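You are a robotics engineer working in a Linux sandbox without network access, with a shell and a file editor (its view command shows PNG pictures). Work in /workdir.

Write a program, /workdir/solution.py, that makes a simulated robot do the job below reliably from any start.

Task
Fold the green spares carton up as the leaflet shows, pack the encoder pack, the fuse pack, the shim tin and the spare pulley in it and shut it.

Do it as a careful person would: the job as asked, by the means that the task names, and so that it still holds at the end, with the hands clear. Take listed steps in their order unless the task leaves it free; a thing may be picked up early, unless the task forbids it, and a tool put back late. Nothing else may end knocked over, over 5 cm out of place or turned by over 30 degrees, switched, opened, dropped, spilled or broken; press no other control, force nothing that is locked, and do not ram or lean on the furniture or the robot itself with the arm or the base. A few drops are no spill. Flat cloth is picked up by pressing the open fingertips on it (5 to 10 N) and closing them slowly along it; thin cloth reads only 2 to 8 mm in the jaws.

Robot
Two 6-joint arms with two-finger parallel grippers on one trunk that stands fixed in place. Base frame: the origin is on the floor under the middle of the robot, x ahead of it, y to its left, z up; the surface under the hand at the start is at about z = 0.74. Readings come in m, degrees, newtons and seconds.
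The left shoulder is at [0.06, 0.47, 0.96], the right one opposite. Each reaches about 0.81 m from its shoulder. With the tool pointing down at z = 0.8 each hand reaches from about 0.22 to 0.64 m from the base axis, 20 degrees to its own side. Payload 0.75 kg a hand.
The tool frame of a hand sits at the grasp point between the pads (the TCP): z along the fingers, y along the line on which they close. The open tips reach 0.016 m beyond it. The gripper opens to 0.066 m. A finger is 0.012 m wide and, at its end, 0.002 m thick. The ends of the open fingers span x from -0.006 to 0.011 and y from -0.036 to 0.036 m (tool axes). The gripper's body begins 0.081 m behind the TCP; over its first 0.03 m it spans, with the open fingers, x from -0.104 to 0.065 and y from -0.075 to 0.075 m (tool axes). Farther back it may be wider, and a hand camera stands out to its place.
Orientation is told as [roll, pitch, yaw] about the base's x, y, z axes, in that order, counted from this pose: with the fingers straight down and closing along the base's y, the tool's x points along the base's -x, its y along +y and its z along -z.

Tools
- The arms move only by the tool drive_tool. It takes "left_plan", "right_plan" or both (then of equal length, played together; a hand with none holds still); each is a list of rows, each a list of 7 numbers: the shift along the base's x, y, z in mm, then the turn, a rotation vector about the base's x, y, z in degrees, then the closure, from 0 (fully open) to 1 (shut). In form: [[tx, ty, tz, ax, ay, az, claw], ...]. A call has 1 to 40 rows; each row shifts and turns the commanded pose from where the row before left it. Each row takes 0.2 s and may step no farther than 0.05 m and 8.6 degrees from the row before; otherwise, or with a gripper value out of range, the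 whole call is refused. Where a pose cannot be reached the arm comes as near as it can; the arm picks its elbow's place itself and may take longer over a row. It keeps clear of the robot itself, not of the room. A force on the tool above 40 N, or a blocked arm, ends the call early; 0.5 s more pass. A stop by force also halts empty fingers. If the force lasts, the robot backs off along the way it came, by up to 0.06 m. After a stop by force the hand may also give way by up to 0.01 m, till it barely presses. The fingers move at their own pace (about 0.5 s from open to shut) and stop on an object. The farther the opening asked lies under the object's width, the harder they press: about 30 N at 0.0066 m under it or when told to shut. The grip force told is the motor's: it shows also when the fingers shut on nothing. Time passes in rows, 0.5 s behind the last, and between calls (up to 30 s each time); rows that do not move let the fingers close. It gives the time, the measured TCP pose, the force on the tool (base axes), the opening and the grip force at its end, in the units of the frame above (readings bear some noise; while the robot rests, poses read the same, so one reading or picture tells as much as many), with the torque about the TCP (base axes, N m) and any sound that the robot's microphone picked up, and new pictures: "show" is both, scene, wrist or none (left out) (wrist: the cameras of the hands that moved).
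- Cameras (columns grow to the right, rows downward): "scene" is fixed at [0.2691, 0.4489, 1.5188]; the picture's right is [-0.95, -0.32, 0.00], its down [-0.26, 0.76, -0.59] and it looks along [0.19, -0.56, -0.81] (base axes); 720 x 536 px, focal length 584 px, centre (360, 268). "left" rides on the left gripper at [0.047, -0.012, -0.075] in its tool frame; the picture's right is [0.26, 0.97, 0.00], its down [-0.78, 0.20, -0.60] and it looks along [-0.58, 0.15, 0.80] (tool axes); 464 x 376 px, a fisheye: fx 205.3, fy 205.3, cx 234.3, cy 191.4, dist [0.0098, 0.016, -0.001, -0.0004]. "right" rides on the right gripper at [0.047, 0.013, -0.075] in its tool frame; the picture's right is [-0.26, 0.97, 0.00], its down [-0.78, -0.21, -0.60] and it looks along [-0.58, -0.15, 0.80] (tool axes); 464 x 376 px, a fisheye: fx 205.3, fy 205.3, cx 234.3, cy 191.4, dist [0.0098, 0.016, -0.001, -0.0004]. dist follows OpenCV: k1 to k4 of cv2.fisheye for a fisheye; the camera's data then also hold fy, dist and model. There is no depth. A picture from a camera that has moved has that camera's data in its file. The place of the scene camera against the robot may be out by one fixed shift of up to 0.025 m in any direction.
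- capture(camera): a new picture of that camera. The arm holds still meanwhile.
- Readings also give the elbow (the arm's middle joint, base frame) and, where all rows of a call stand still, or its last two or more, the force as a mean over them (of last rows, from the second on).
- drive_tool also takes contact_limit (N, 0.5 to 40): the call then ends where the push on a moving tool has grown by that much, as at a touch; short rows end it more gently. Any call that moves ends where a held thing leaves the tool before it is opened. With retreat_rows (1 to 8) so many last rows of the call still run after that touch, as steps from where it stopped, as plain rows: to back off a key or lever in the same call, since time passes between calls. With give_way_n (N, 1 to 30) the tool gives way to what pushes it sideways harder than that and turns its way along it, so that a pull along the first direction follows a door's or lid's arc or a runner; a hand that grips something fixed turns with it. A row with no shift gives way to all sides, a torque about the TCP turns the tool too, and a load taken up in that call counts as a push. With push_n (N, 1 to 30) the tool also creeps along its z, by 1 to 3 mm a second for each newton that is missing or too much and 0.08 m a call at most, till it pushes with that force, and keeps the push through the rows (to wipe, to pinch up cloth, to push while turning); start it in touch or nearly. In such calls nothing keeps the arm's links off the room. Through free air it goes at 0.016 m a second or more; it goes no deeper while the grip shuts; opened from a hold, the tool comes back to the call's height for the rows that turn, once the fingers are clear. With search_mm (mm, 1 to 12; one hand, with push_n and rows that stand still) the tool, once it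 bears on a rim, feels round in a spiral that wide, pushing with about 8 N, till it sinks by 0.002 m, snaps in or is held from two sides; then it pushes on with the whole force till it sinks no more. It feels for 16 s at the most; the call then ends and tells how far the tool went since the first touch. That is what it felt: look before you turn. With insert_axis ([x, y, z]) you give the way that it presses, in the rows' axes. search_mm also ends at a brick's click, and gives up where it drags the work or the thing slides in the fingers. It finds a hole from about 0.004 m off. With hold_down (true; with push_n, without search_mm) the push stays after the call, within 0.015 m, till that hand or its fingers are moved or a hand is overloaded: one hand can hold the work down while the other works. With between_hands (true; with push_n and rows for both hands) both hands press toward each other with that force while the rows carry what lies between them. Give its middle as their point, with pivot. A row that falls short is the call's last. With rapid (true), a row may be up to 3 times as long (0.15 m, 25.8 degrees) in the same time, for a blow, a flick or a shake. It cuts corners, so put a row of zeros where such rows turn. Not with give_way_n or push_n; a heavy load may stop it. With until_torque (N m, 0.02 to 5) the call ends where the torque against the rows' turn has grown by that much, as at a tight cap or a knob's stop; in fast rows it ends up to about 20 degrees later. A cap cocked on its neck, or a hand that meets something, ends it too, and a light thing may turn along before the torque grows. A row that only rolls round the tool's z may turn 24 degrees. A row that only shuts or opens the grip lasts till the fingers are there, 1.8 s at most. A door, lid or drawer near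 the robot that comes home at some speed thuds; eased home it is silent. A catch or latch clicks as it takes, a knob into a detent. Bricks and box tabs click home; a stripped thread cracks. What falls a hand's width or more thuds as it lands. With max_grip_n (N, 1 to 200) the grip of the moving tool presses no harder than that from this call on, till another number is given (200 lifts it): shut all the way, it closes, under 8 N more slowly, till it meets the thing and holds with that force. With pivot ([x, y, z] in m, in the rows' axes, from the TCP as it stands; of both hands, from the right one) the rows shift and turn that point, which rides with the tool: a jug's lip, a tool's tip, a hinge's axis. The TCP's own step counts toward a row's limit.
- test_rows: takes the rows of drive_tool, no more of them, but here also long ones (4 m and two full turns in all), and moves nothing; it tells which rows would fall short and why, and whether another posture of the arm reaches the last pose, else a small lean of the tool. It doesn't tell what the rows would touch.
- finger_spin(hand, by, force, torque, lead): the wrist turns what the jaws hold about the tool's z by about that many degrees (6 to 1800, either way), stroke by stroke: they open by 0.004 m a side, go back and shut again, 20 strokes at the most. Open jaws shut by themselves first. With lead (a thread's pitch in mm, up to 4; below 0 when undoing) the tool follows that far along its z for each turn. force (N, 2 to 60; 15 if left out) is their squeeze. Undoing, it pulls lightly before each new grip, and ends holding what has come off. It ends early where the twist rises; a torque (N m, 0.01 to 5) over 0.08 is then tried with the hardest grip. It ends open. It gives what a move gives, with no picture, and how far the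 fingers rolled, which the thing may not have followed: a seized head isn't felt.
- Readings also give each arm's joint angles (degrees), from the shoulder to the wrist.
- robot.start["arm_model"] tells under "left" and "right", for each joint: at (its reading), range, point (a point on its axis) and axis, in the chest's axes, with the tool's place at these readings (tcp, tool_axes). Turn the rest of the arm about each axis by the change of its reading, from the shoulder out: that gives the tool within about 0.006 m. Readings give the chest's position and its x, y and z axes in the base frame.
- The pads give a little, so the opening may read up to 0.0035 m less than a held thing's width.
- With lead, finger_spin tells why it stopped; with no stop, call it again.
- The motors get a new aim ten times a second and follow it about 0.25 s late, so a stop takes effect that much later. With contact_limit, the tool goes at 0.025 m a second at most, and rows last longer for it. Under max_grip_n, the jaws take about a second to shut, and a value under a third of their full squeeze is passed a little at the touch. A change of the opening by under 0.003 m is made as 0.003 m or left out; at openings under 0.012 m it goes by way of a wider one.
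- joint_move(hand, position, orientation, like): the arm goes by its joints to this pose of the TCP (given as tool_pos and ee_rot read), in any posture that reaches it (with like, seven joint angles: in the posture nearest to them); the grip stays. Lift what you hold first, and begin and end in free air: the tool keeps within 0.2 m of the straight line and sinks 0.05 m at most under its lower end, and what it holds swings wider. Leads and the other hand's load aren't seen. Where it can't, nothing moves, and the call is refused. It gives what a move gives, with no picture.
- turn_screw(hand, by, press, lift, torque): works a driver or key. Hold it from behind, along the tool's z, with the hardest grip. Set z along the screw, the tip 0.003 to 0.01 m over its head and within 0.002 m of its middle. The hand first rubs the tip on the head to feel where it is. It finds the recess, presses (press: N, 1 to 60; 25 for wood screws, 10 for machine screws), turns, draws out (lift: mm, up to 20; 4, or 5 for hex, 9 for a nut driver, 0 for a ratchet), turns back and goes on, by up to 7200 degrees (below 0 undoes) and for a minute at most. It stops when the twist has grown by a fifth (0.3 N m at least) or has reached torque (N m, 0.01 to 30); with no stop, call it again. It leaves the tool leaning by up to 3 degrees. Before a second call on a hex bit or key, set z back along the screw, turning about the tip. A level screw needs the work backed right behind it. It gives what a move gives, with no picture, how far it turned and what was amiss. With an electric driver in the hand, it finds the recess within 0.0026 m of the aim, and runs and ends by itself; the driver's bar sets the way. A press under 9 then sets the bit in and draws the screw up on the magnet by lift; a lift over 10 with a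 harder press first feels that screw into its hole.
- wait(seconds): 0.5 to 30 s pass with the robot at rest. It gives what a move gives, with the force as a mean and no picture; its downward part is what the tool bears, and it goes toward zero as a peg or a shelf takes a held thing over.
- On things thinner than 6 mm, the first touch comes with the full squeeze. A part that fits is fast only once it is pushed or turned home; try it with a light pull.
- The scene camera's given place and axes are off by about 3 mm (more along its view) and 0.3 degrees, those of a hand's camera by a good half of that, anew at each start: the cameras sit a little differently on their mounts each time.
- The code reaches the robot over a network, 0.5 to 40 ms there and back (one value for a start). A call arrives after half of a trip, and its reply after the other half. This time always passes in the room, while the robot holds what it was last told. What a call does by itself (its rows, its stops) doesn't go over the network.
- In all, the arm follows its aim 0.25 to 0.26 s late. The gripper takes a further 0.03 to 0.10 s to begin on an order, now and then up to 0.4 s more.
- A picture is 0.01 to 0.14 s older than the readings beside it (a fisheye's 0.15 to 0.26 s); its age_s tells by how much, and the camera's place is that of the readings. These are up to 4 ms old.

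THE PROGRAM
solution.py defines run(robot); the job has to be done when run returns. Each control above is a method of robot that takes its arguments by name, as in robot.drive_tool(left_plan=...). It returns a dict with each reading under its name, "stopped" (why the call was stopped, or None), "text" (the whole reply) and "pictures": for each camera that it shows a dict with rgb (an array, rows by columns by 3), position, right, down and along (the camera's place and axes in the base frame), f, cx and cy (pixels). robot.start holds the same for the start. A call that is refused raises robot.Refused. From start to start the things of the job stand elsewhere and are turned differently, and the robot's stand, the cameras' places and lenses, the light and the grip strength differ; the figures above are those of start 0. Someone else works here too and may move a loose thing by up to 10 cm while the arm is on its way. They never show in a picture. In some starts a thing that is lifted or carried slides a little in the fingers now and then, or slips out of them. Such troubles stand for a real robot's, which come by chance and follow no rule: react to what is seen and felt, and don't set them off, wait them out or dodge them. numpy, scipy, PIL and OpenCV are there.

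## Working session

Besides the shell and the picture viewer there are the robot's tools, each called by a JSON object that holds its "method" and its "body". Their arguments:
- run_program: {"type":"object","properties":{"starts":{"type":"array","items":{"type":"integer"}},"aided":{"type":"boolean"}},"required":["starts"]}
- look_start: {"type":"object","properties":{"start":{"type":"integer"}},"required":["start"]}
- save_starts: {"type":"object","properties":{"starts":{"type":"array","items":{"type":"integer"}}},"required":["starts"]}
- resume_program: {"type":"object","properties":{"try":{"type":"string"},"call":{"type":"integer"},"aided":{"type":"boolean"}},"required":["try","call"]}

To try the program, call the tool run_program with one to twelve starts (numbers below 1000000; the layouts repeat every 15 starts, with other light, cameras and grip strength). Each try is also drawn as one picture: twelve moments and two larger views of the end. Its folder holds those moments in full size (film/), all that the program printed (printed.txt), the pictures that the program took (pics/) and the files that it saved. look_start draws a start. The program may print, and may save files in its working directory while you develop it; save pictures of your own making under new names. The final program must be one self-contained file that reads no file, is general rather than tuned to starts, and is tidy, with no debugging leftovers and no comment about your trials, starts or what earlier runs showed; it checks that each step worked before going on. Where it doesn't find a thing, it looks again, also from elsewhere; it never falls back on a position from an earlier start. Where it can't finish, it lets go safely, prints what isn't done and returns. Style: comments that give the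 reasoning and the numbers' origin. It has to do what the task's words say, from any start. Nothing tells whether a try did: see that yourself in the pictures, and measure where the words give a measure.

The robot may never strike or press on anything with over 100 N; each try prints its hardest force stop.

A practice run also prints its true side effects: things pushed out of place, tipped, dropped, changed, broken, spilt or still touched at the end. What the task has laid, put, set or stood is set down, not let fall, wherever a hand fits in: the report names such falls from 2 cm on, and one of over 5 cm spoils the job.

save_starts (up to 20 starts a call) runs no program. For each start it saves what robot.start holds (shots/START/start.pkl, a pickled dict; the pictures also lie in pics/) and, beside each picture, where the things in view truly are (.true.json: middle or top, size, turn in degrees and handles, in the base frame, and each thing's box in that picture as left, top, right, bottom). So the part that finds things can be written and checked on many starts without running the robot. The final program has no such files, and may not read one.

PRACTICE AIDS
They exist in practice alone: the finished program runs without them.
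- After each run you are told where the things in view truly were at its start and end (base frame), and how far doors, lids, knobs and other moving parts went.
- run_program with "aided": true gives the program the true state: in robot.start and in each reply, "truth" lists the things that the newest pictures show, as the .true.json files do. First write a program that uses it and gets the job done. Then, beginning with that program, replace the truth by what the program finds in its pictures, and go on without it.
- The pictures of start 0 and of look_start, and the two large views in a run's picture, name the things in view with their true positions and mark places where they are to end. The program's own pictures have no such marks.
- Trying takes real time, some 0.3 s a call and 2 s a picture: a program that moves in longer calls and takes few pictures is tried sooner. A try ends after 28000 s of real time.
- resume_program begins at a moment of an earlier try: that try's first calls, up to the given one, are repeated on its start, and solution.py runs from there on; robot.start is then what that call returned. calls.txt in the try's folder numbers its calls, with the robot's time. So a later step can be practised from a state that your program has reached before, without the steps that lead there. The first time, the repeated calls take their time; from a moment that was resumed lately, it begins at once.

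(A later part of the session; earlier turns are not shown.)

```bash
cd /workdir; ls; ls dev; wc -l dev/*.py; cat dev/b.sh dev/o.sh
```

```text
__pycache__
dev
pics
runs
shots
solution.py
start0
b.sh
e1.py
e10.py
e2.py
e3.py
e4.py
e5.py
e6.py
e7.py
e8.py
e9.py
geo.py
lay.py
lib0.py
lib1.py
lib2.py
mont.py
o.sh
steps.py
t1.py
t2.py
t3.py
t4.py
t5.py
vis0.py
vis1.py
   14 dev/e1.py
   13 dev/e10.py
   14 dev/e2.py
   26 dev/e3.py
   14 dev/e4.py
   38 dev/e5.py
   19 dev/e6.py
   21 dev/e7.py
   41 dev/e8.py
   49 dev/e9.py
   30 dev/geo.py
   14 dev/lay.py
   90 dev/lib0.py
  152 dev/lib1.py
  195 dev/lib2.py
   22 dev/mont.py
  111 dev/steps.py
   20 dev/t1.py
   19 dev/t2.py
   34 dev/t3.py
   17 dev/t4.py
   19 dev/t5.py
   74 dev/vis0.py
  154 dev/vis1.py
 1200 total
#!/bin/bash
cd /workdir; cat dev/vis1.py dev/lib2.py dev/steps.py > solution.py; if [ -f "dev/$1" ]; then cat dev/$1 >> solution.py; else echo -e "def main(b):\n    $1" >> solution.py; fi; python3 -m py_compile solution.py
#!/bin/bash
cd /workdir; d=$(ls -d runs/* | tail -1); echo $d; cat $d/out.txt | sed 's/\. / /g; s/\.\]/]/g; s/  */ /g; s/\[ /[/g; s/ \]/]/g; s/ tilt 0//' | tail -n +${1:-1} | grep -E "${2:-.}"
grep -h MARK $d/out.txt | while read a n t; do echo -n "$n: "; grep " $(printf %.1f $t) s wait" $d/calls.txt | head -1; done
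```

```bash
cd /workdir; cat dev/lib2.py
```

```text
import numpy as np, pickle, cv2
from scipy.spatial.transform import Rotation as Rot
np.set_printoptions(precision=1,suppress=True,linewidth=200)
OUT=[]
def log(*a): OUT.append(' '.join(str(x) for x in a))
R0=np.diag([-1.,1,-1])
SH={'left':np.array([60.,470,960]),'right':np.array([60.,-470,960])}
SG={'left':-1,'right':1}
def fk(h,q):
    g=SG[h]; A=rz(g*q[0]); B=A@ry(q[1]); C=B@ry(q[2]); R=C@rz(g*q[3])@ry(q[4])@rz(g*q[5])
    return SH[h]+B@[60,0,300]+C@[0,0,300]+R@[0,0,200],R
def ik(h,p,R,near=None):
    g=SG[h]; w=np.array(p)-R@[0,0,200]-SH[h]
    a=np.arctan2(w[1],w[0]); r=np.hypot(w[0],w[1]); d=np.linalg.norm(w); L1=np.hypot(60,300); L2=300
    c=(d*d-L1*L1-L2*L2)/(2*L1*L2); e=np.arccos(np.clip(c,-1,1)); o=np.arctan2(60,300)
    q2=np.arctan2(r,w[2])-np.arctan2(L2*np.sin(e),L1+L2*np.cos(e))-o; q3=e+o
    M=(rz(np.degrees(a))@ry(np.degrees(q2+q3))).T@R
    q5=np.arccos(np.clip(M[2,2],-1,1)); q4=np.arctan2(M[1,2],M[0,2]); q6=np.arctan2(M[2,1],-M[2,0])
    q=np.degrees([g*a,q2,q3,g*q4,q5,g*q6])
    if near is not None:
        alt=q*[1,1,1,1,-1,1]+[0,0,0,180,0,180]
        q,alt=[near+(x-near+180)%360-180 for x in (q,alt)]
        if abs(alt-near).sum()<abs(q-near).sum(): q=alt
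    return q
def jq(r,h): return np.array(r[h+'_joint angles'])[[0,1,3,4,5,6]]
DELTA=np.array([.13,.65,.42,.15,.25,.1])
KP=np.array([67,270,210,40,110,10.])
class Arm:
    def __init__(s,b,h):
        s.b=b; s.h=h; s.cmd=b.pose(h); s.des=b.pose(h); s.claw=float(np.clip(1-b.last[h+'_width']/0.066,0,1))
        s.bias=np.zeros(6); s.dirn=np.zeros(6); s.tip=np.array([0,0,16.]); s.err=np.zeros(3); s.Rerr=np.eye(3); s.q=jq(b.last,h); s.F=np.zeros(3)
    def tcp(s,p,R):
        Rw=s.b.RC@R@R0; return s.b.W(p)-Rw@s.tip-s.err, s.Rerr.T@Rw
    def at(s,pose=None):
        p,R=pose or s.b.pose(s.h); R=s.Rerr@R
        return s.b.L(p+s.err+R@s.tip), s.b.RC.T@R@R0.T
    def plan(s,way,step,turn):
        p,R=s.at(s.des); c=s.claw; F=s.F; path=[]
        for w in way:
            if isinstance(w,int): path+=[(p,R,c,F)]*w; continue
            P=p if w[0] is None else np.array(w[0],float); Q=R if len(w)<2 or w[1] is None else w[1]
            if len(w)>2 and w[2] is not None: c=w[2]
            G=np.array(w[3],float) if len(w)>3 else np.zeros(3)
            a=rv(Q@R.T); n=max(1,int(np.ceil(max(np.linalg.norm(P-p)/step,np.linalg.norm(a)/turn,np.linalg.norm(G-F)/5)-1e-6)))
            path+=[(p+(P-p)*k/n,vr(a*k/n)@R,c,F+(G-F)*k/n) for k in range(1,n+1)]; p,R,F=P,Q,G
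        out=[]; q=ik(s.h,*s.des,near=s.q); d=s.dirn.copy(); cp,cR=s.cmd
        for p,R,c,F in path:
            des=s.tcp(p,R); q2=ik(s.h,*des,near=q); d=np.clip(d+(q2-q)/0.1,-1,1); q=q2
            if q[2]<14: log('!! reach',s.h,p)
            Fw=s.b.RC@F; dq=np.degrees(jac(s.h,q).T@np.r_[Fw,np.cross(des[1]@s.tip/1000,Fw)]/KP)
            P,Q=fk(s.h,q-s.bias+DELTA*d+dq)
            k=max(np.linalg.norm(P-cp)/48,np.linalg.norm(rv(Q@cR.T))/8.4)
            if k>1: P,Q=cp+(P-cp)/k,vr(rv(Q@cR.T)/k)@cR
            out.append(([float(x) for x in np.r_[P-cp,rv(Q@cR.T),c]],des,(P,Q),d,q,F)); cp,cR=P,Q
        return out
class Bot:
    def __init__(s,robot):
        s.r=robot; s.last=robot.start; s.log=[]; s.T={}; s.D=[]; s.held=None; s.J=np.zeros(3); s.hat=None; s.g=1
        s.take(robot.start); s.A={h:Arm(s,h) for h in SH}
    def take(s,r):
        if 'left_tool_pos' in r: s.last=r
        s.new=set()
        for t in r.get('truth') or []:
            n=t['name'].replace('green spares carton','c'); s.T[n]=t; s.new.add(n)
        return r
    def pose(s,h):
        return np.array(s.last[h+'_tool_pos'])*1000, Rot.from_euler('xyz',s.last[h+'_ee_rot'],degrees=True).as_matrix()@R0
    def frame(s):
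        c=np.array(s.T['c']['centre'])*1000; a=s.T['c']['yaw']+90
        s.C=np.array([c[0],c[1],740.]); s.RC=rz(a); s.yaw=a
    def W(s,p): return s.C+s.RC@np.array(p,float)
    def L(s,p): return s.RC.T@(np.array(p,float)-s.C)
    def go(s,left=None,right=None,step=25,turn=6,tag='',free=False,**kw):
        P={h:s.A[h].plan(w,step,turn) for h,w in (('left',left),('right',right)) if w}
        n=max(len(v) for v in P.values())
        for h in P: P[h]+=[([0]*6+[P[h][-1][0][6]],)+P[h][-1][1:]]*(n-len(P[h]))
        s.check(P,tag)
        for i in range(0,n,40):
            r=s.take(s.r.drive_tool(**{h+'_plan':[row[0] for row in v[i:i+40]] for h,v in P.items()},**kw))
            for h,v in P.items():
                a=s.A[h]; row,a.des,a.cmd,a.dirn,a.q,a.F=v[i:i+40][-1]; a.claw=row[6]
                if r['stopped']: a.cmd=a.des=s.pose(h); a.q=jq(r,h)
                s.D.append(dict(h=h,tag=tag,free=free,qc=ik(h,*a.cmd,near=a.q),qd=a.q,q=ik(h,*s.pose(h),near=a.q),d=a.dirn,F=r[h+'_force'],M=r[h+'_moment'],stop=r['stopped']))
            if r['stopped']:
                for h,a in s.A.items(): a.cmd=a.des=s.pose(h); a.q=jq(r,h); a.F=np.zeros(3)
                break
        s.say(tag,P.keys(),r)
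        if free and not r['stopped']:
            for h in P: a=s.A[h]; e=ik(h,*s.pose(h),near=a.q)-a.q; a.bias=a.bias+0.5*np.clip(e,-1,1)*(abs(e).max()<4)
        return r
    def check(s,P,tag):
        from scipy.spatial import cKDTree
        n=len(next(iter(P.values()))); worst={}
        c=Carton([*s.C[:2],s.yaw],s.angles()); Rc,tc=c.world(); tree=cKDTree(np.einsum('nij,nj->ni',Rc[CI],CP)+tc[CI])
        for k in range(n):
            W={}
            for h,a in s.A.items():
                (p,R),cl=(P[h][k][1],P[h][k][0][6]) if h in P else (a.des,a.claw)
                G=hand(66*(1-cl)); W[h]=p+a.err+G@(a.Rerr@R).T; X=W[h]; body=G[:,2]<-66
                d={'table':X[body,2].min()-740-8,'platform':np.maximum(X[:,0]-175,X[:,2]-832).min(),'carton':tree.query(X[body])[0].min()}
                for m,x in d.items(): worst[h+' '+m]=min(worst.get(h+' '+m,99),x)
            worst['hands']=min(worst.get('hands',99),cKDTree(W['left']).query(W['right'])[0].min()-5)
        bad={m:round(x) for m,x in worst.items() if x<10}
        if bad: log('!! near',tag,bad)
    def side(s,g):
        s.g=g; s.N='left' if g>0 else 'right'; s.Fh='right' if g>0 else 'left'
    def tip(s,near=None,far=None):
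        for h,t in ((s.N,near),(s.Fh,far)):
            if t is not None: s.A[h].tip=np.array(t,float)*[1,s.g,1]
    def at(s,h):
        return s.A[h].at()[0]*[1,s.g,1]
    def mv(s,near=None,far=None,**kw):
        M=np.diag([1.,s.g,1])
        def m(way):
            if not way: return None
            out=[]
            for w in way:
                if isinstance(w,int): out.append(w); continue
                w=list(w)+[None]*(3-len(w))
                out.append(tuple([None if w[0] is None else M@np.array(w[0],float),None if w[1] is None else M@w[1]@M,w[2]]+([M@np.array(w[3],float)] if len(w)>3 else [])))
            return out
        return s.go(**{s.N:m(near),s.Fh:m(far)},**kw)
    def say(s,tag,hs,r):
        t=f"[{r['t']:.1f}] {tag}"
        for h in hs:
            a=s.A[h]; p,R=a.at(); pd,Rd=a.at(a.des)
            t+=f" {h[0].upper()} p{p} e{p-pd} F{(s.RC.T@np.array(r[h+'_force'])).round()} w{r[h+'_width']*1000:.0f}"
        extra=[l for l in r['text'].split('\n') if not l.startswith(('t:','left_','right_','chest','left joints allow','right joints allow'))]
        if tag or r['stopped']: log(t,*[e[:110] for e in extra if not e.startswith('stops so')])
    def snap(s,cams=('scene',),tag=''):
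        new=set()
        for c in cams:
            r=s.take(s.r.capture(camera=c)); new|=s.new
            s.log.append(dict(tag=tag,cam=c,pic=r['pictures'][c],truth=r.get('truth'),read={k:v for k,v in s.last.items() if k not in('pictures','truth','text','arm_model')}))
        s.new=new; s.state(f'#{len(s.log)-1} '+tag); return r['pictures'][c]
    def state(s,tag=''):
        t=s.T['c']
        log('   >>',tag,'c',s.L(np.array(t['centre'])*1000),round(t['yaw']+90-s.yaw),'tilt',t['tilt'],'' if 'c' in s.new else '(old)',' '.join(f"{''.join(w[0] for w in n.split()[1:])}={v['now']:.0f}" for n,v in s.T.items() if 'moves' in v and n in s.new and abs(v['now'])>=0.5))
    def angles(s):
        ang={n:0. for n in NAMES[1:]}
        ang.update({''.join(w[0] for w in n.split()[1:]):v['now'] for n,v in s.T.items() if 'moves' in v and n.startswith('c ')}); return ang
    def ang(s,n):
        if n[0]=='N': n=s.N[0]+n[1:]
        if n[0]=='F': n=s.Fh[0]+n[1:]
        return s.angles()[n]
    def calib(s,h):
        s.r.wait(seconds=0.7); p=s.snap([h],'calib'); tp=s.pose(h)[0]; s.frame()
        v=View(p,tp,sig=(4,4,4,2,2,2)); ang=s.angles(); c=Carton([*s.C[:2],s.yaw],ang)
        sd,M,r,w=refine(c,[v],{n:3 for n in ang if abs(ang[n])>3},psig=(.3,.3,.3),ranges=(20,14,10,6,4,3,2))
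        a=s.A[h]; a.err=v.x[:3]; a.Rerr=vr(v.x[3:]); log('   calib',h,v.x,(w>0).sum(),'/',len(w))
    def stiff(s,h):
        a=s.A[h]; p,R=fk(h,a.q); J=jac(h,a.q); Jp=J[:3]+np.cross(J[3:].T,R@a.tip/1000).T; M=np.diag([1,s.g,1])@s.RC.T
        return M@np.linalg.inv(Jp@np.diag(1/KP)@Jp.T)@M.T/1000
    def servo(s,way,I=None,tag='',back=0.5,gain=0.6,lim=12,snap=False,**kw):
        I=np.zeros(3) if I is None else I
        for i,(p,R,c,F) in enumerate(way):
            F=np.array(F,float); far=None
            if s.held is not None:
                hp,hF=s.held; far=[(hp,None,None,hF+s.J-back*(F+I)*[1,1,0])]
            r=s.mv(near=[(p,R,c,F+I)],far=far,tag=f'{tag}{i} I{I.round()}',**kw)
            if r['stopped']: raise RuntimeError(r['stopped'])
            I=I+gain*s.stiff(s.N)@(p-s.at(s.N)); I*=min(1,lim/np.linalg.norm(I))
            if far: s.J[:2]=np.clip(s.J[:2]+0.5*s.stiff(s.Fh)[:2,:2]@(s.hat-s.at(s.Fh))[:2],-8,8)
            if snap: s.snap([s.N] if snap is True else snap,f'{tag}{i}')
        return I
    def mark(s,name):
        s.take(s.r.wait(seconds=0.5))
        st=dict(x=(s.held,s.J,s.hat,s.g),C=s.C,RC=s.RC,yaw=s.yaw,T=s.T,A={h:{k:v for k,v in a.__dict__.items() if k!='b'} for h,a in s.A.items()})
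        pickle.dump(st,open(f'mark_{name}.pkl','wb')); log('MARK',name,s.last['t'])
    def load(s,run,name):
        import glob
        st=pickle.load(open(glob.glob(f'/workdir/runs/{run}*')[0]+f'/mark_{name}.pkl','rb'))
        s.held,s.J,s.hat,g=st['x']; s.side(g); s.C,s.RC,s.yaw,s.T=st['C'],st['RC'],st['yaw'],st['T']
        for h in SH: s.A[h].__dict__.update(st['A'][h])
    def save(s):
        pickle.dump(s.log,open('log.pkl','wb')); pickle.dump(s.D,open('D.pkl','wb')); open('out.txt','w').write('\n'.join(OUT)+'\n')
def run(robot):
    b=Bot(robot)
    if robot.start['t']<0.01: b.frame()
    try: main(b)
    except RuntimeError as e: log('FAIL',e)
    finally: b.save()
def jac(h,q):
    p,R=fk(h,q); J=np.zeros((6,6))
    for j in range(6):
        p2,R2=fk(h,q+np.eye(6)[j]*0.01); J[:3,j]=(p2-p)/1000/np.radians(0.01); J[3:,j]=rv(R2@R.T)/0.01
    return J

def box(x,y,z,d=8):
    return np.stack(np.meshgrid(*[np.linspace(a,b,int((b-a)/d)+2) for a,b in (x,y,z)]),-1).reshape(-1,3)
BODY=np.vstack([box((-15,25),(-75,75),(-105,-78),12),box((-105,-60),(-22,22),(-140,-90),14),box((-60,-15),(-15,15),(-135,-105),14),box((35,66),(-28,28),(-105,-72),12),box((-30,35),(-36,36),(-215,-105),18)])
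def hand(w):
    F=[(x,g*(w/2+y),16-d) for d in np.arange(0,80,6) for x in np.linspace(-4-.275*d,8+.275*d,3) for y in (.07*d,2+min(.424*d,30)) for g in (1,-1)]
    return np.vstack([F,BODY])
_y,_x=np.nonzero(LAB[::8,::8]>=0); CI=LAB[::8,::8][_y,_x]; CP=np.c_[_x*4.-180,_y*4.-150,np.full(len(_x),1.5)]
```

```bash
cd /workdir; cat dev/steps.py; cat dev/vis1.py
```

```text
def V(*a): return np.array(a,float)
def arc(a,r,u=0,v0=91.5): return V(u,v0+r*cosd(a),1.5+r*sind(a))
def tan(a): return V(0,-sind(a),cosd(a))
def rad(a): return V(0,cosd(a),sind(a))
def radial(b,h):
    d=b.pose(h)[0]-SH[h]; d[2]=0; return np.diag([1,b.g,1])@b.RC.T@d/np.linalg.norm(d)
H=rx(30)@rz(-90); T=rx(-45); LOW=(2,33,16); MID=(2,0,16); Z=V(0,0,1)
def hold(b,u,v,f=13,R=H,claw=0,cal=True):
    b.tip(far=MID)
    b.mv(far=[((u,v-10,85),R,claw)],free=True)
    b.mv(far=[((u,v,30),)],free=True)
    if cal: b.calib(b.Fh)
    b.mv(far=[((u,v,12),)],free=True)
    b.mv(far=[((u,v,3),None,None,(0,0,-7)),1],step=5); z=b.at(b.Fh)[2]
    b.mv(far=[((u,v,z),None,None,(0,0,-f))],step=5,tag='hold')
    b.held=(V(u,v,z),V(0,0,-f)); b.hat=b.at(b.Fh); b.J=np.zeros(3)
def unhold(b,up=85):
    p=b.at(b.Fh); b.held=None
    b.mv(far=[(p,),(p+9*Z,)],step=2); b.mv(far=[(p+V(0,-10,up-3),)])
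def lever(b):
    N=b.N; b.tip(near=LOW); b.mv(near=[((0,150,80),T,0)],free=True); b.mv(near=[((0,146,22),)],free=True); b.calib(N); a=b.A[N]; keep=a.err,a.Rerr
    b.mv(near=[((0,146,22),rx(-5))],free=True); b.calib(N)
    hold(b,0,-104,cal=True); P=V(0,135.3,0)
    b.mv(near=[(P+[0,4,5],),(P+[0,4,-1],None,None,(0,0,-1))],step=5,tag='land')
    d=radial(b,N); b.mv(near=[(P,None,None,-6*rad(0)+1.2*d-[0,0,2]),1],step=4,tag='push')
    way=lambda a:(arc(a,226.8,0,-91.5),None,None,-6*rad(a)+1.2*d+tan(a))
    b.mv(near=[way(a) for a in (0,.5,1,2,3,5,8,12,16,20,24,28)],step=8,tag='up'); b.r.wait(seconds=4)
    b.mv(near=[way(a) for a in (24,20,16,12)],step=12,tag='down')
    b.mv(near=[(way(12)[0],),(arc(12,245,0,-91.5),),((0,155,25),T)],step=12,tag='off'); a.err,a.Rerr=keep; b.mv(near=[((0,146,15),)],free=True); b.snap([N],'off')
    b.mv(near=[((0,140,5),),((0,123,4),)],step=8,tag='under')
    way=lambda a:(arc(a,214,0,-91.5),None,None,tan(a))
    b.mv(near=[way(a) for a in (10,20,30,36,42)],step=15,tag='up'); b.snap([N],'up'); b.r.wait(seconds=5)
    b.mv(near=[way(a) for a in (30,20,10)]+[((0,123,2),)],step=15,tag='down')
    unhold(b,60); b.snap([N],'free')
def fold_side(b,under):
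    N=b.N; hold(b,0,-15,cal=under)
    if under:
        b.tip(near=LOW); b.mv(near=[((0,150,80),T,0)],free=True); b.mv(near=[((0,146,22),)],free=True); b.calib(N)
        b.mv(near=[((0,141,6),),((0,139,2),),((0,125,3),)],step=6,tag='under')
    b.mv(near=[(arc(a,32),None,None,5*tan(a)) for a in np.linspace(15,110,7)],step=10,tag='up')
    b.servo([(arc(a,31),None,None,5*tan(a)) for a in (120,128,130)],tag='fold'); b.snap([N],'fold')
    b.r.wait(seconds=12)
    b.mv(near=[(arc(a,33),) for a in np.arange(120,50,-15)]+[((0,120,30),),((0,125,80),)],step=10,tag=f'back'); b.snap([N],f'back')
def ear(b,e,phi=104,dwell=9,y0=0,ymax=95):
    """e=-1 front, +1 back"""
    N=b.N; w=28; c=1-w/66; b.tip(near=(1,w/2*cosd(y0),16)); r=42 if e<0 else 37
    def way(f,F=0,off=0,z=12):
        al=V(e*cosd(f),-sind(f),0); t=V(-e*sind(f),-cosd(f),0); y=min(0.7*f,ymax)
        return (V(e*58.2,92.5,z)+r*al-t*(1.5+9*sind(f-y)+off),rz(y0-e*y),c,F*t)
    b.mv(near=[way(0,off=12,z=75)],free=True); b.mv(near=[way(0,off=12,z=55)],free=True); b.calib(N)
    b.mv(near=[way(0,off=12),way(0,1)],step=12,tag='down')
    b.mv(near=[way(f,2) for f in np.arange(10,phi-5,15)],step=10,turn=8,tag='sweep')
    b.servo([way(phi,2)]*2,tag='ear'); b.snap([N],'ear'); b.r.wait(seconds=dwell)
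    b.mv(near=[way(f) for f in np.arange(phi-15,65,-15)]+[way(60,off=8),way(60,off=8,z=70)],step=12,turn=8,tag='back'); b.snap([N],'back')
def chk(b,n,lo):
    if b.ang(n)<lo: raise RuntimeError(n)
def away(b): b.mv(near=[((0,130,100),T,0)])
def part1(b):
    b.side(-1); lever(b); fold_side(b,False); chk(b,'rs',60); unhold(b)
    b.mv(far=[((0,-150,90),rx(45),0)])
    b.side(1); fold_side(b,True); b.mark('sides')
    part2(b)
def part2(b):
    ear(b,-1); away(b); unhold(b); b.mv(far=[((0,-130,100),rx(45),0)])
    b.side(-1); hold(b,10,-35); ear(b,-1); away(b); unhold(b); b.mv(far=[((0,-130,100),rx(45),0)]); b.snap(['scene']); b.mark('ears')
def roll_up(b,tip,R,d):
    """far hand pinches its side wall and rolls the carton up; the near finger goes to tip from direction d"""
    N,Fh=b.N,b.Fh; b.tip(near=LOW,far=MID); s=b.ang('Fs')
    b.mv(near=[(tip+25*d+75*Z,R,0)],free=True); b.mv(near=[(tip+25*d+20*Z,)],free=True); b.calib(N)
    def grip(up,r=24,c=1):
        Q=ry(up/4.2); return (V(200,0,0)+Q@V(-235,-91.5-r*cosd(s),1.5+r*sind(s)),Q@rx(90-s+min(up/3,6)),c)
    b.mv(far=[grip(0,95,.5)],free=True); b.mv(far=[grip(0,60,.5)],free=True); b.calib(Fh)
    b.mv(far=[grip(0,c=.5),grip(0),3],step=15,tag='pinch')
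    b.mv(far=[grip(28)],step=10,tag='lift'); b.snap([N],'lift')
    b.mv(near=[(tip+25*d+4*Z,),(tip,)],step=10,tag='under')
    b.mv(far=[grip(2),grip(2,c=.5),2,grip(0,80,.5)],step=12,tag='free'); b.snap([N],'free')
def front_up(b):
    N=b.N; R=rx(-48); roll_up(b,V(-140,72,4),R,V(0,1,0)); hold(b,60,-25,f=15)
    def way(a,F=4.5,r=72): return (V(-61.5-r*cosd(a)-1.5*sind(a)-12,72,1.5+r*sind(a)-1.5*cosd(a)-12),None,None,F*V(sind(a),0,cosd(a)))
    b.mv(near=[way(a) for a in (20,30,45,60)],step=10,tag='up'); b.snap([N],'up')
    b.servo([way(a) for a in (75,86,88)],tag='fw'); b.snap([N],'fw'); b.r.wait(seconds=9)
    b.mv(near=[way(a,0) for a in (80,65,50,42)]+[(way(42)[0]+V(0,35,20),)],step=12,tag='back'); b.snap([N,'scene'],'back')
def dirn(a): return V(-cosd(a),0,sind(a))
def chain(a,wt,t,r,v): return V(-61.5,v,1.5)+43*dirn(a)+6.9*dirn(a+wt)+r*dirn(a+t)
def crease_top(b,v=15):
    N=b.N; R=rz(90); b.tip(near=(1,0,16)); a0=b.ang('fw')
    def way(a,L,w,F,r=39,up=0):
        Q=ry(L)@R; return (V(-61.5,v,1.5+up)+r*dirn(a)+1.5*dirn(a+90)+w/2*Q[:,1],Q,1-w/66,F*dirn(a-90))
    b.mv(near=[(way(a0,0,48,0)[0]+V(50,0,95),R,1-48/66)],free=True); b.calib(N); b.mv(near=[way(a0,0,48,0,up=60),way(a0,0,48,0,up=12)],free=True)
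    b.mv(near=[way(*x) for x in ((a0-4,0,46,0),(a0-6,0,34,2),(a0-8,0,24,5),(a0-10,0,14,7),(a0-12,0,8,8))]+[2],step=5,tag='fork'); b.snap([N],'fork')
    b.mv(near=[way(*x) for x in ((25,3,8,8,40),(12,12,8,8,40),(2,22,8,8,40),(0,28,8,9,40))],step=10,tag='crease'); b.snap([N],'crease'); b.r.wait(seconds=9)
    b.mv(near=[way(*x) for x in ((8,20,8,4,40),(25,12,8,0,40),(38,10,8,-2,40))],step=10,tag='up')
    p=way(38,10,8,0)[0]+5*Z; b.mv(near=[(p,None,1/3),3,(p+70*dirn(100),)],tag='open'); b.snap([N],'open')
def roll_over(b,v=15):
    N=b.N; R=rz(90); b.tip(near=(1,0,16)); a0,w0,t0=b.ang('fw'),b.ang('wt'),b.ang('wt')+b.ang('iw')
    def over(a,t,w,F,off=0):
        wt=min(t,95); n=dirn(a+t-90); s=a+t-90
        return (chain(a,wt,t,31,v)+(1.5+off)*n-V(w/2+2*(s<90)+max(0,23-s)*.2,0,0),R,1-w/66,-F*n)
    p=over(a0,t0,44,0,10)[0]; b.mv(near=[(p+V(30,0,50),R,1/3)],free=True); b.calib(N); b.mv(near=[(p+35*Z,),(p,)],free=True)
    K=[(a0+(87-a0)*k,t0+(100-t0)*k,44,2+7*k) for k in np.linspace(0,1,8)]
    b.mv(near=[over(*k) for k in K[:4]],step=10,tag='lean'); b.snap([N],'over')
    I=b.servo([over(*k) for k in K[4:6]],tag='over'); b.snap([N],'over')
    I=b.servo([over(*k) for k in K[6:]],I,tag='over'); b.snap([N],'over')
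    I=b.servo([over(88,t,w,F) for t,w,F in ((112,42,9),(125,38,8),(140,32,6))],I,tag='over'); b.snap([N],'over')
    chk(b,'iw',25); b.mv(near=[over(90,160,22,2),2],tag='over'); b.snap([N],'over')
    p=over(90,180,10,0)[0]; b.mv(near=[(p,R,1),4],tag='shut'); b.snap([N],'shut')
    b.mv(near=[(p,R,.55),3,(p+70*Z,)],tag='open'); b.snap([N,'scene'],'open')
def part3(b):
    b.side(1); front_up(b); b.mark('front'); chk(b,'fw',45); part4(b)
def part4(b):
    crease_top(b); b.mark('creased'); chk(b,'wt',35); roll_over(b); b.mark('locked')
import numpy as np, cv2
from scipy.spatial.transform import Rotation as Rot
def rv(R): return np.degrees(Rot.from_matrix(R).as_rotvec())
def vr(v):
    v=np.radians(np.array(v,float)); a=np.linalg.norm(v)
    if a<1e-12: return np.eye(3)
    x,y,z=v/a; K=np.array([[0,-z,y],[z,0,-x],[-y,x,0]])
    return np.eye(3)+np.sin(a)*K+(1-np.cos(a))*K@K
def rx(a): return vr([a,0,0])
def ry(a): return vr([0,a,0])
def rz(a): return vr([0,0,a])
def sind(a): return np.sin(np.radians(a))
def cosd(a): return np.cos(np.radians(a))
def mir(p): return [(u,-v) for u,v in p][::-1]
def sym(p): return p+mir(p)
side=[(-58.2,91.5),(58.2,91.5),(58.2,135.3),(-58.2,135.3)]
fe=[(-58.2,94.6),(-58.2,133.3),(-95,133.3),(-114.2,124.3),(-114.2,94.6)]
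be=[(58.2,94.6),(108.2,94.6),(108.2,124.3),(90,133.3),(58.2,133.3)]
wing=[(110.5,87.3),(210.9,87.3),(197.3,123.5),(149.5,123.5),(135,116.2),(122,107.3),(114,98.3)]
PAN={'base':(None,None,None,sym([(-61.5,91.5),(61.5,91.5)])),
'ls':('base',(0,91.5),(1,0),side),'rs':('base',(0,-91.5),(-1,0),mir(side)),
'lfe':('ls',(-58.2,0),(0,1),fe),'rfe':('rs',(-58.2,0),(0,1),mir(fe)),
'lbe':('ls',(58.2,0),(0,-1),be),'rbe':('rs',(58.2,0),(0,-1),mir(be)),
'fw':('base',(-61.5,0),(0,1),sym([(-104.5,93),(-61.5,93)])),
'wt':('fw',(-104.5,0),(0,1),sym([(-111.4,89.3),(-104.5,89.3)])),
'iw':('wt',(-111.4,0),(0,1),sym([(-152.8,32),(-156.1,34),(-156.1,68),(-152.8,70),(-152.8,87.7),(-111.4,89.3)])),
'bw':('base',(61.5,0),(0,-1),sym([(61.5,91.8),(104.8,91.8)])),
'l':('bw',(104.8,0),(0,-1),sym([(104.8,88.7),(218,88.7)])),
'llw':('l',(0,87.3),(1,0),wing),'rlw':('l',(0,-87.3),(-1,0),mir(wing)),
'tf':('l',(218,0),(0,-1),sym([(218,83.2),(252.8,72)]))}
NAMES=list(PAN); IDX={n:i for i,n in enumerate(NAMES)}
def frames(ang):
    out={'base':(np.eye(3),np.zeros(3))}
    for n in NAMES[1:]:
        par,h,ax,_=PAN[n]; R,t=out[par]; h=np.r_[h,1.5]; Q=vr(np.r_[ax,0]*ang[n]); out[n]=(R@Q,t+R@(h-Q@h))
    return np.array([out[n][0] for n in NAMES]),np.array([out[n][1] for n in NAMES])
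def project(p,P):
    d=P-p['position']*1000; x,y,z=d@p['right'],d@p['down'],d@p['along']
    if p.get('model')=='fisheye':
        r=np.hypot(x,y)+1e-9; t=np.arctan2(r,z); k=p['dist']; t2=np.minimum(t*t,3)
        s=t*(1+t2*(k[0]+t2*(k[1]+t2*(k[2]+t2*k[3]))))/r
    else: s=1/np.maximum(z,1)
    return np.stack([x*s*p['f']+p['cx'],y*s*p['f']+p['cy']],-1)
def moved(p,x,about=None):
    R=vr(x[3:]); q=dict(p); c=p['position']*1000; about=c if about is None else about
    q['position']=(about+R@(c-about)+x[:3])/1000
    for k in ('right','down','along'): q[k]=R@p[k]
    return q
def blank():
    lab=np.full((600,900),-1,'i2')
    for n in NAMES[::-1]:
        m=np.zeros(lab.shape,'u1'); cv2.fillPoly(m,[np.round((np.array(PAN[n][3])+[180,150])*32).astype('i4')],1,shift=4); lab[m>0]=IDX[n]
    P,N,I=[],[],[]
    for n in NAMES:
        poly=np.array(PAN[n][3],float); nxt=np.roll(poly,-1,0); sg=np.sign(np.sum(poly[:,0]*nxt[:,1]-poly[:,1]*nxt[:,0]))
        for A,B in zip(poly,nxt):
            L=np.linalg.norm(B-A); t=(B-A)/L; nr=np.array([t[1],-t[0]])*sg
            for s in np.arange(2.5,L-2,3):
                q=A+t*s; k=np.round((q+nr*0.9+[180,150])*2).astype(int)
                if lab[k[1],k[0]]<0: P.append(q); N.append(nr); I.append(IDX[n])
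    for v in np.r_[np.arange(35,68,3),-np.arange(35,68,3)]:
        P+=[(-57.7,v),(-53,v)]; N+=[(1,0),(-1,0)]; I+=[0,0]
    return lab,np.array(P,float),np.c_[N,np.zeros(len(N))],np.array(I)
LAB,EP,EN,EI=blank()
def cast(R,t,eye,P):
    """distance (as a share of eye->P) to the nearest panel on each ray, and that panel"""
    best=np.full(len(P),np.inf); who=np.full(len(P),-1)
    for i in range(len(NAMES)):
        e=R[i].T@(eye-t[i]); d=(P-eye)@R[i]; d[:,2]+=1e-9
        for z in (0,3):
            s=(z-e[2])/d[:,2]; k=np.round((e[:2]+s[:,None]*d[:,:2]+[180,150])*2).clip(0,[899,599]).astype(int)
            hit=(s>0)&(s<best)&(LAB[k[:,1],k[:,0]]==i); best[hit]=s[hit]; who[hit]=i
    return best,who
def sample(im,xy): return cv2.remap(im,xy[...,0].astype('f4').reshape(len(xy),-1),xy[...,1].astype('f4').reshape(len(xy),-1),cv2.INTER_LINEAR).reshape(xy.shape[:-1])
class View:
    def __init__(s,pic,about=None,x=None,sig=(3,3,3,1.5,1.5,1.5)):
        s.pic=pic; s.about=about; s.x0=np.zeros(6) if x is None else np.array(x,float); s.x=s.x0.copy(); s.sig=np.array(sig,float)
        im=cv2.GaussianBlur(pic['rgb'].astype('f4'),(0,0),0.8); tot=im.sum(2)
        s.lin=im[...,1]-im[...,0]; s.green=s.lin/(tot+30)
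        s.level=np.median(s.green[s.green>0.06]) if (s.green>0.06).sum()>200 else 0.15
        warm=(im[...,0]-im[...,2])/(tot+30); ref=np.percentile(tot,80)
        dark=((s.green<0.35*s.level)&(tot<0.55*ref)&(warm<0.13)).astype('u1')
        dark=cv2.morphologyEx(dark,cv2.MORPH_OPEN,np.ones((5,5),'u1'))
        s.free=(1-cv2.dilate(dark,np.ones((7,7),'u1'))).astype('f4'); s.free[:3]=s.free[-3:]=0; s.free[:,:3]=s.free[:,-3:]=0
    def cam(s,x=None): return moved(s.pic,s.x if x is None else x,s.about)
class Carton:
    def __init__(s,pose,ang=None):
        s.pose=np.array(pose,float); s.ang=dict(ang or {n:0. for n in NAMES[1:]})
    def copy(s): return Carton(s.pose,s.ang)
    def world(s):
        R,t=frames(s.ang); Q=rz(s.pose[2]); return Q@R,t@Q.T+[s.pose[0],s.pose[1],740]
    def edges(s,v,only=None):
        R,t=s.world(); cam=v.cam(); eye=cam['position']*1000
        k=np.arange(len(EI)) if only is None else np.flatnonzero(np.isin(EI,only)); I=EI[k]
        up=np.einsum('ij,ij->i',R[:,:,2],eye-t)>1.5
        L=np.c_[EP[k],3.*up[I]]; P=np.einsum('nij,nj->ni',R[I],L)+t[I]; N=np.einsum('nij,nj->ni',R[I],EN[k]); Z=R[I][:,:,2]*np.where(up[I],1,-1)[:,None]
        a=project(cam,P); tg=project(cam,P+np.cross(N,Z))-a; ln=np.linalg.norm(tg,axis=1)+1e-9; n=np.c_[tg[:,1],-tg[:,0]]/ln[:,None]
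        face=((a-project(cam,P-N))*n).sum(1); n*=np.sign(face)[:,None]; cut=((project(cam,P-3*Z)-a)*n).sum(1)
        px=np.linalg.norm(P-eye,axis=1)/cam['f']
        d,_=cast(R,t,eye,P-1.2*N); side=np.cross(np.cross(N,Z),P-eye); side*=(np.sign((side*N).sum(1))/np.linalg.norm(side,axis=1))[:,None]
        _,behind=cast(R,t,eye,P+side*(1.5*px+0.5)[:,None])
        ok=((1-d)*px*cam['f']<2)&(abs(face)*px>0.12)&((behind<0)|(cut>1.0))&(sample(v.free,a)>0.99)
        return dict(L=L[ok],I=I[ok],a=a[ok],n=n[ok],w=np.minimum(ln[ok]*1.5,1),k=k[ok])
    def score(s,v,only=None,tol=2):
        e=s.edges(v,only)
        if not len(e['I']): return e,np.zeros(0)
        return e,response(v,e,tol)[0].max(1)
def response(v,e,rg):
    o=np.arange(-rg-2,rg+2.01,0.5); S=e['a'][:,None]+e['n'][:,None]*o[None,:,None]
    G=sample(v.green,S); D=sample(v.lin,S); F=sample(v.free,S)
    drop=(G[:,:-8]-G[:,8:])/v.level
    ok=(G[:,:-8]>0.5*v.level)&(F[:,4:-4]>0.99)
    return np.clip(drop*1.5,0,1)*ok,(D[:,2:-6]-D[:,6:-2])*ok*(drop>0.3),o[4:-4]
def family(n): return [IDX[n]]+[i for m in NAMES[1:] if PAN[m][0]==n for i in family(m)]
def scan(c,views,n,span,step=3):
    best=None; a0=c.ang[n]; out=[]
    for a in np.arange(span[0],span[1]+.1,step):
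        c.ang[n]=a; tot=0
        for v in views:
            e,r=c.score(v,family(n)); tot+=((r-0.4)*e['w']).sum()
        out.append((tot,a))
    c.ang[n]=max(out)[1] if max(out)[0]>2 else a0
    return out
def refine(c,views,sig,psig=(5,5,2),ranges=(16,10,6,4,3,2),skip=(),c0=None):
    c0=c0 or c.copy(); free=list(sig); nf=len(free)
    S=np.r_[psig,[sig[n] for n in free],np.concatenate([v.sig for v in views])]
    def get(c,xs): return np.r_[c.pose,[c.ang[n] for n in free],np.concatenate(xs)]
    def put(z):
        c.pose=z[:3].copy(); c.ang.update(zip(free,z[3:3+nf]))
        for j,v in enumerate(views): v.x=z[3+nf+6*j:9+nf+6*j].copy()
    z0=get(c0,[v.x0 for v in views]); z=get(c,[v.x for v in views]); only=[i for i in range(len(NAMES)) if i not in skip]
    for rg in ranges:
        M=[]
        for v in views:
            e=c.edges(v,only)
            if len(e['I'])==0: M.append(None); continue
            _,D,o=response(v,e,rg); D=D*np.exp(-0.5*(o/(rg+1))**2) if rg>4 else D
            k=D.argmax(1); i=np.arange(len(k)); good=(D[i,k]>4)&(k>0)&(k<D.shape[1]-1); k=k.clip(1,D.shape[1]-2)
            y0,y1,y2=D[i,k-1],D[i,k],D[i,k+1]; d=o[k]+0.5*np.clip(0.5*(y0-y2)/np.minimum(y0-2*y1+y2,-1e-3),-.5,.5)
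            e['tgt']=e['a']+e['n']*d[:,None]; e['good']=good; M.append(e)
        def res(z):
            put(z); R,t=c.world()
            return np.concatenate([np.zeros(0)]+[((e['tgt']-project(v.cam(),np.einsum('nij,nj->ni',R[e['I']],e['L'])+t[e['I']]))*e['n']).sum(1) for v,e in zip(views,M) if e])
        w0=np.concatenate([np.zeros(0)]+[e['good']*e['w'] for e in M if e]); r=res(z)
        J=np.stack([(r-res(z+0.01*d))/0.01 for d in np.eye(len(z))],1)
        for it in range(4):
            w=w0/(1+(r/(0.3*rg))**2)**(1+(it>1))/max(1,0.25*rg)**2/2
            H=J.T@(J*w[:,None])+np.diag(S**-2.); z=z+np.linalg.solve(H,J.T@(w*r)-(z-z0)/S**2); r=res(z)
    return dict(zip(free,np.sqrt(np.diag(np.linalg.inv(H)))[3:3+nf])),M,r,w0
def draw(c,v,M=None,k=2):
    im=cv2.resize((255*(v.pic['rgb']/255.)**.7*(0.6+0.4*v.free[...,None])).astype('u1'),None,fx=k,fy=k,interpolation=cv2.INTER_CUBIC)
    e,r=c.score(v)
    for a,x in zip(e['a'],r): cv2.circle(im,tuple(np.round((a+.5)*k-.5).astype(int).tolist()),1,(0,0,255) if x>0.5 else (255,0,0),-1)
    return im
```

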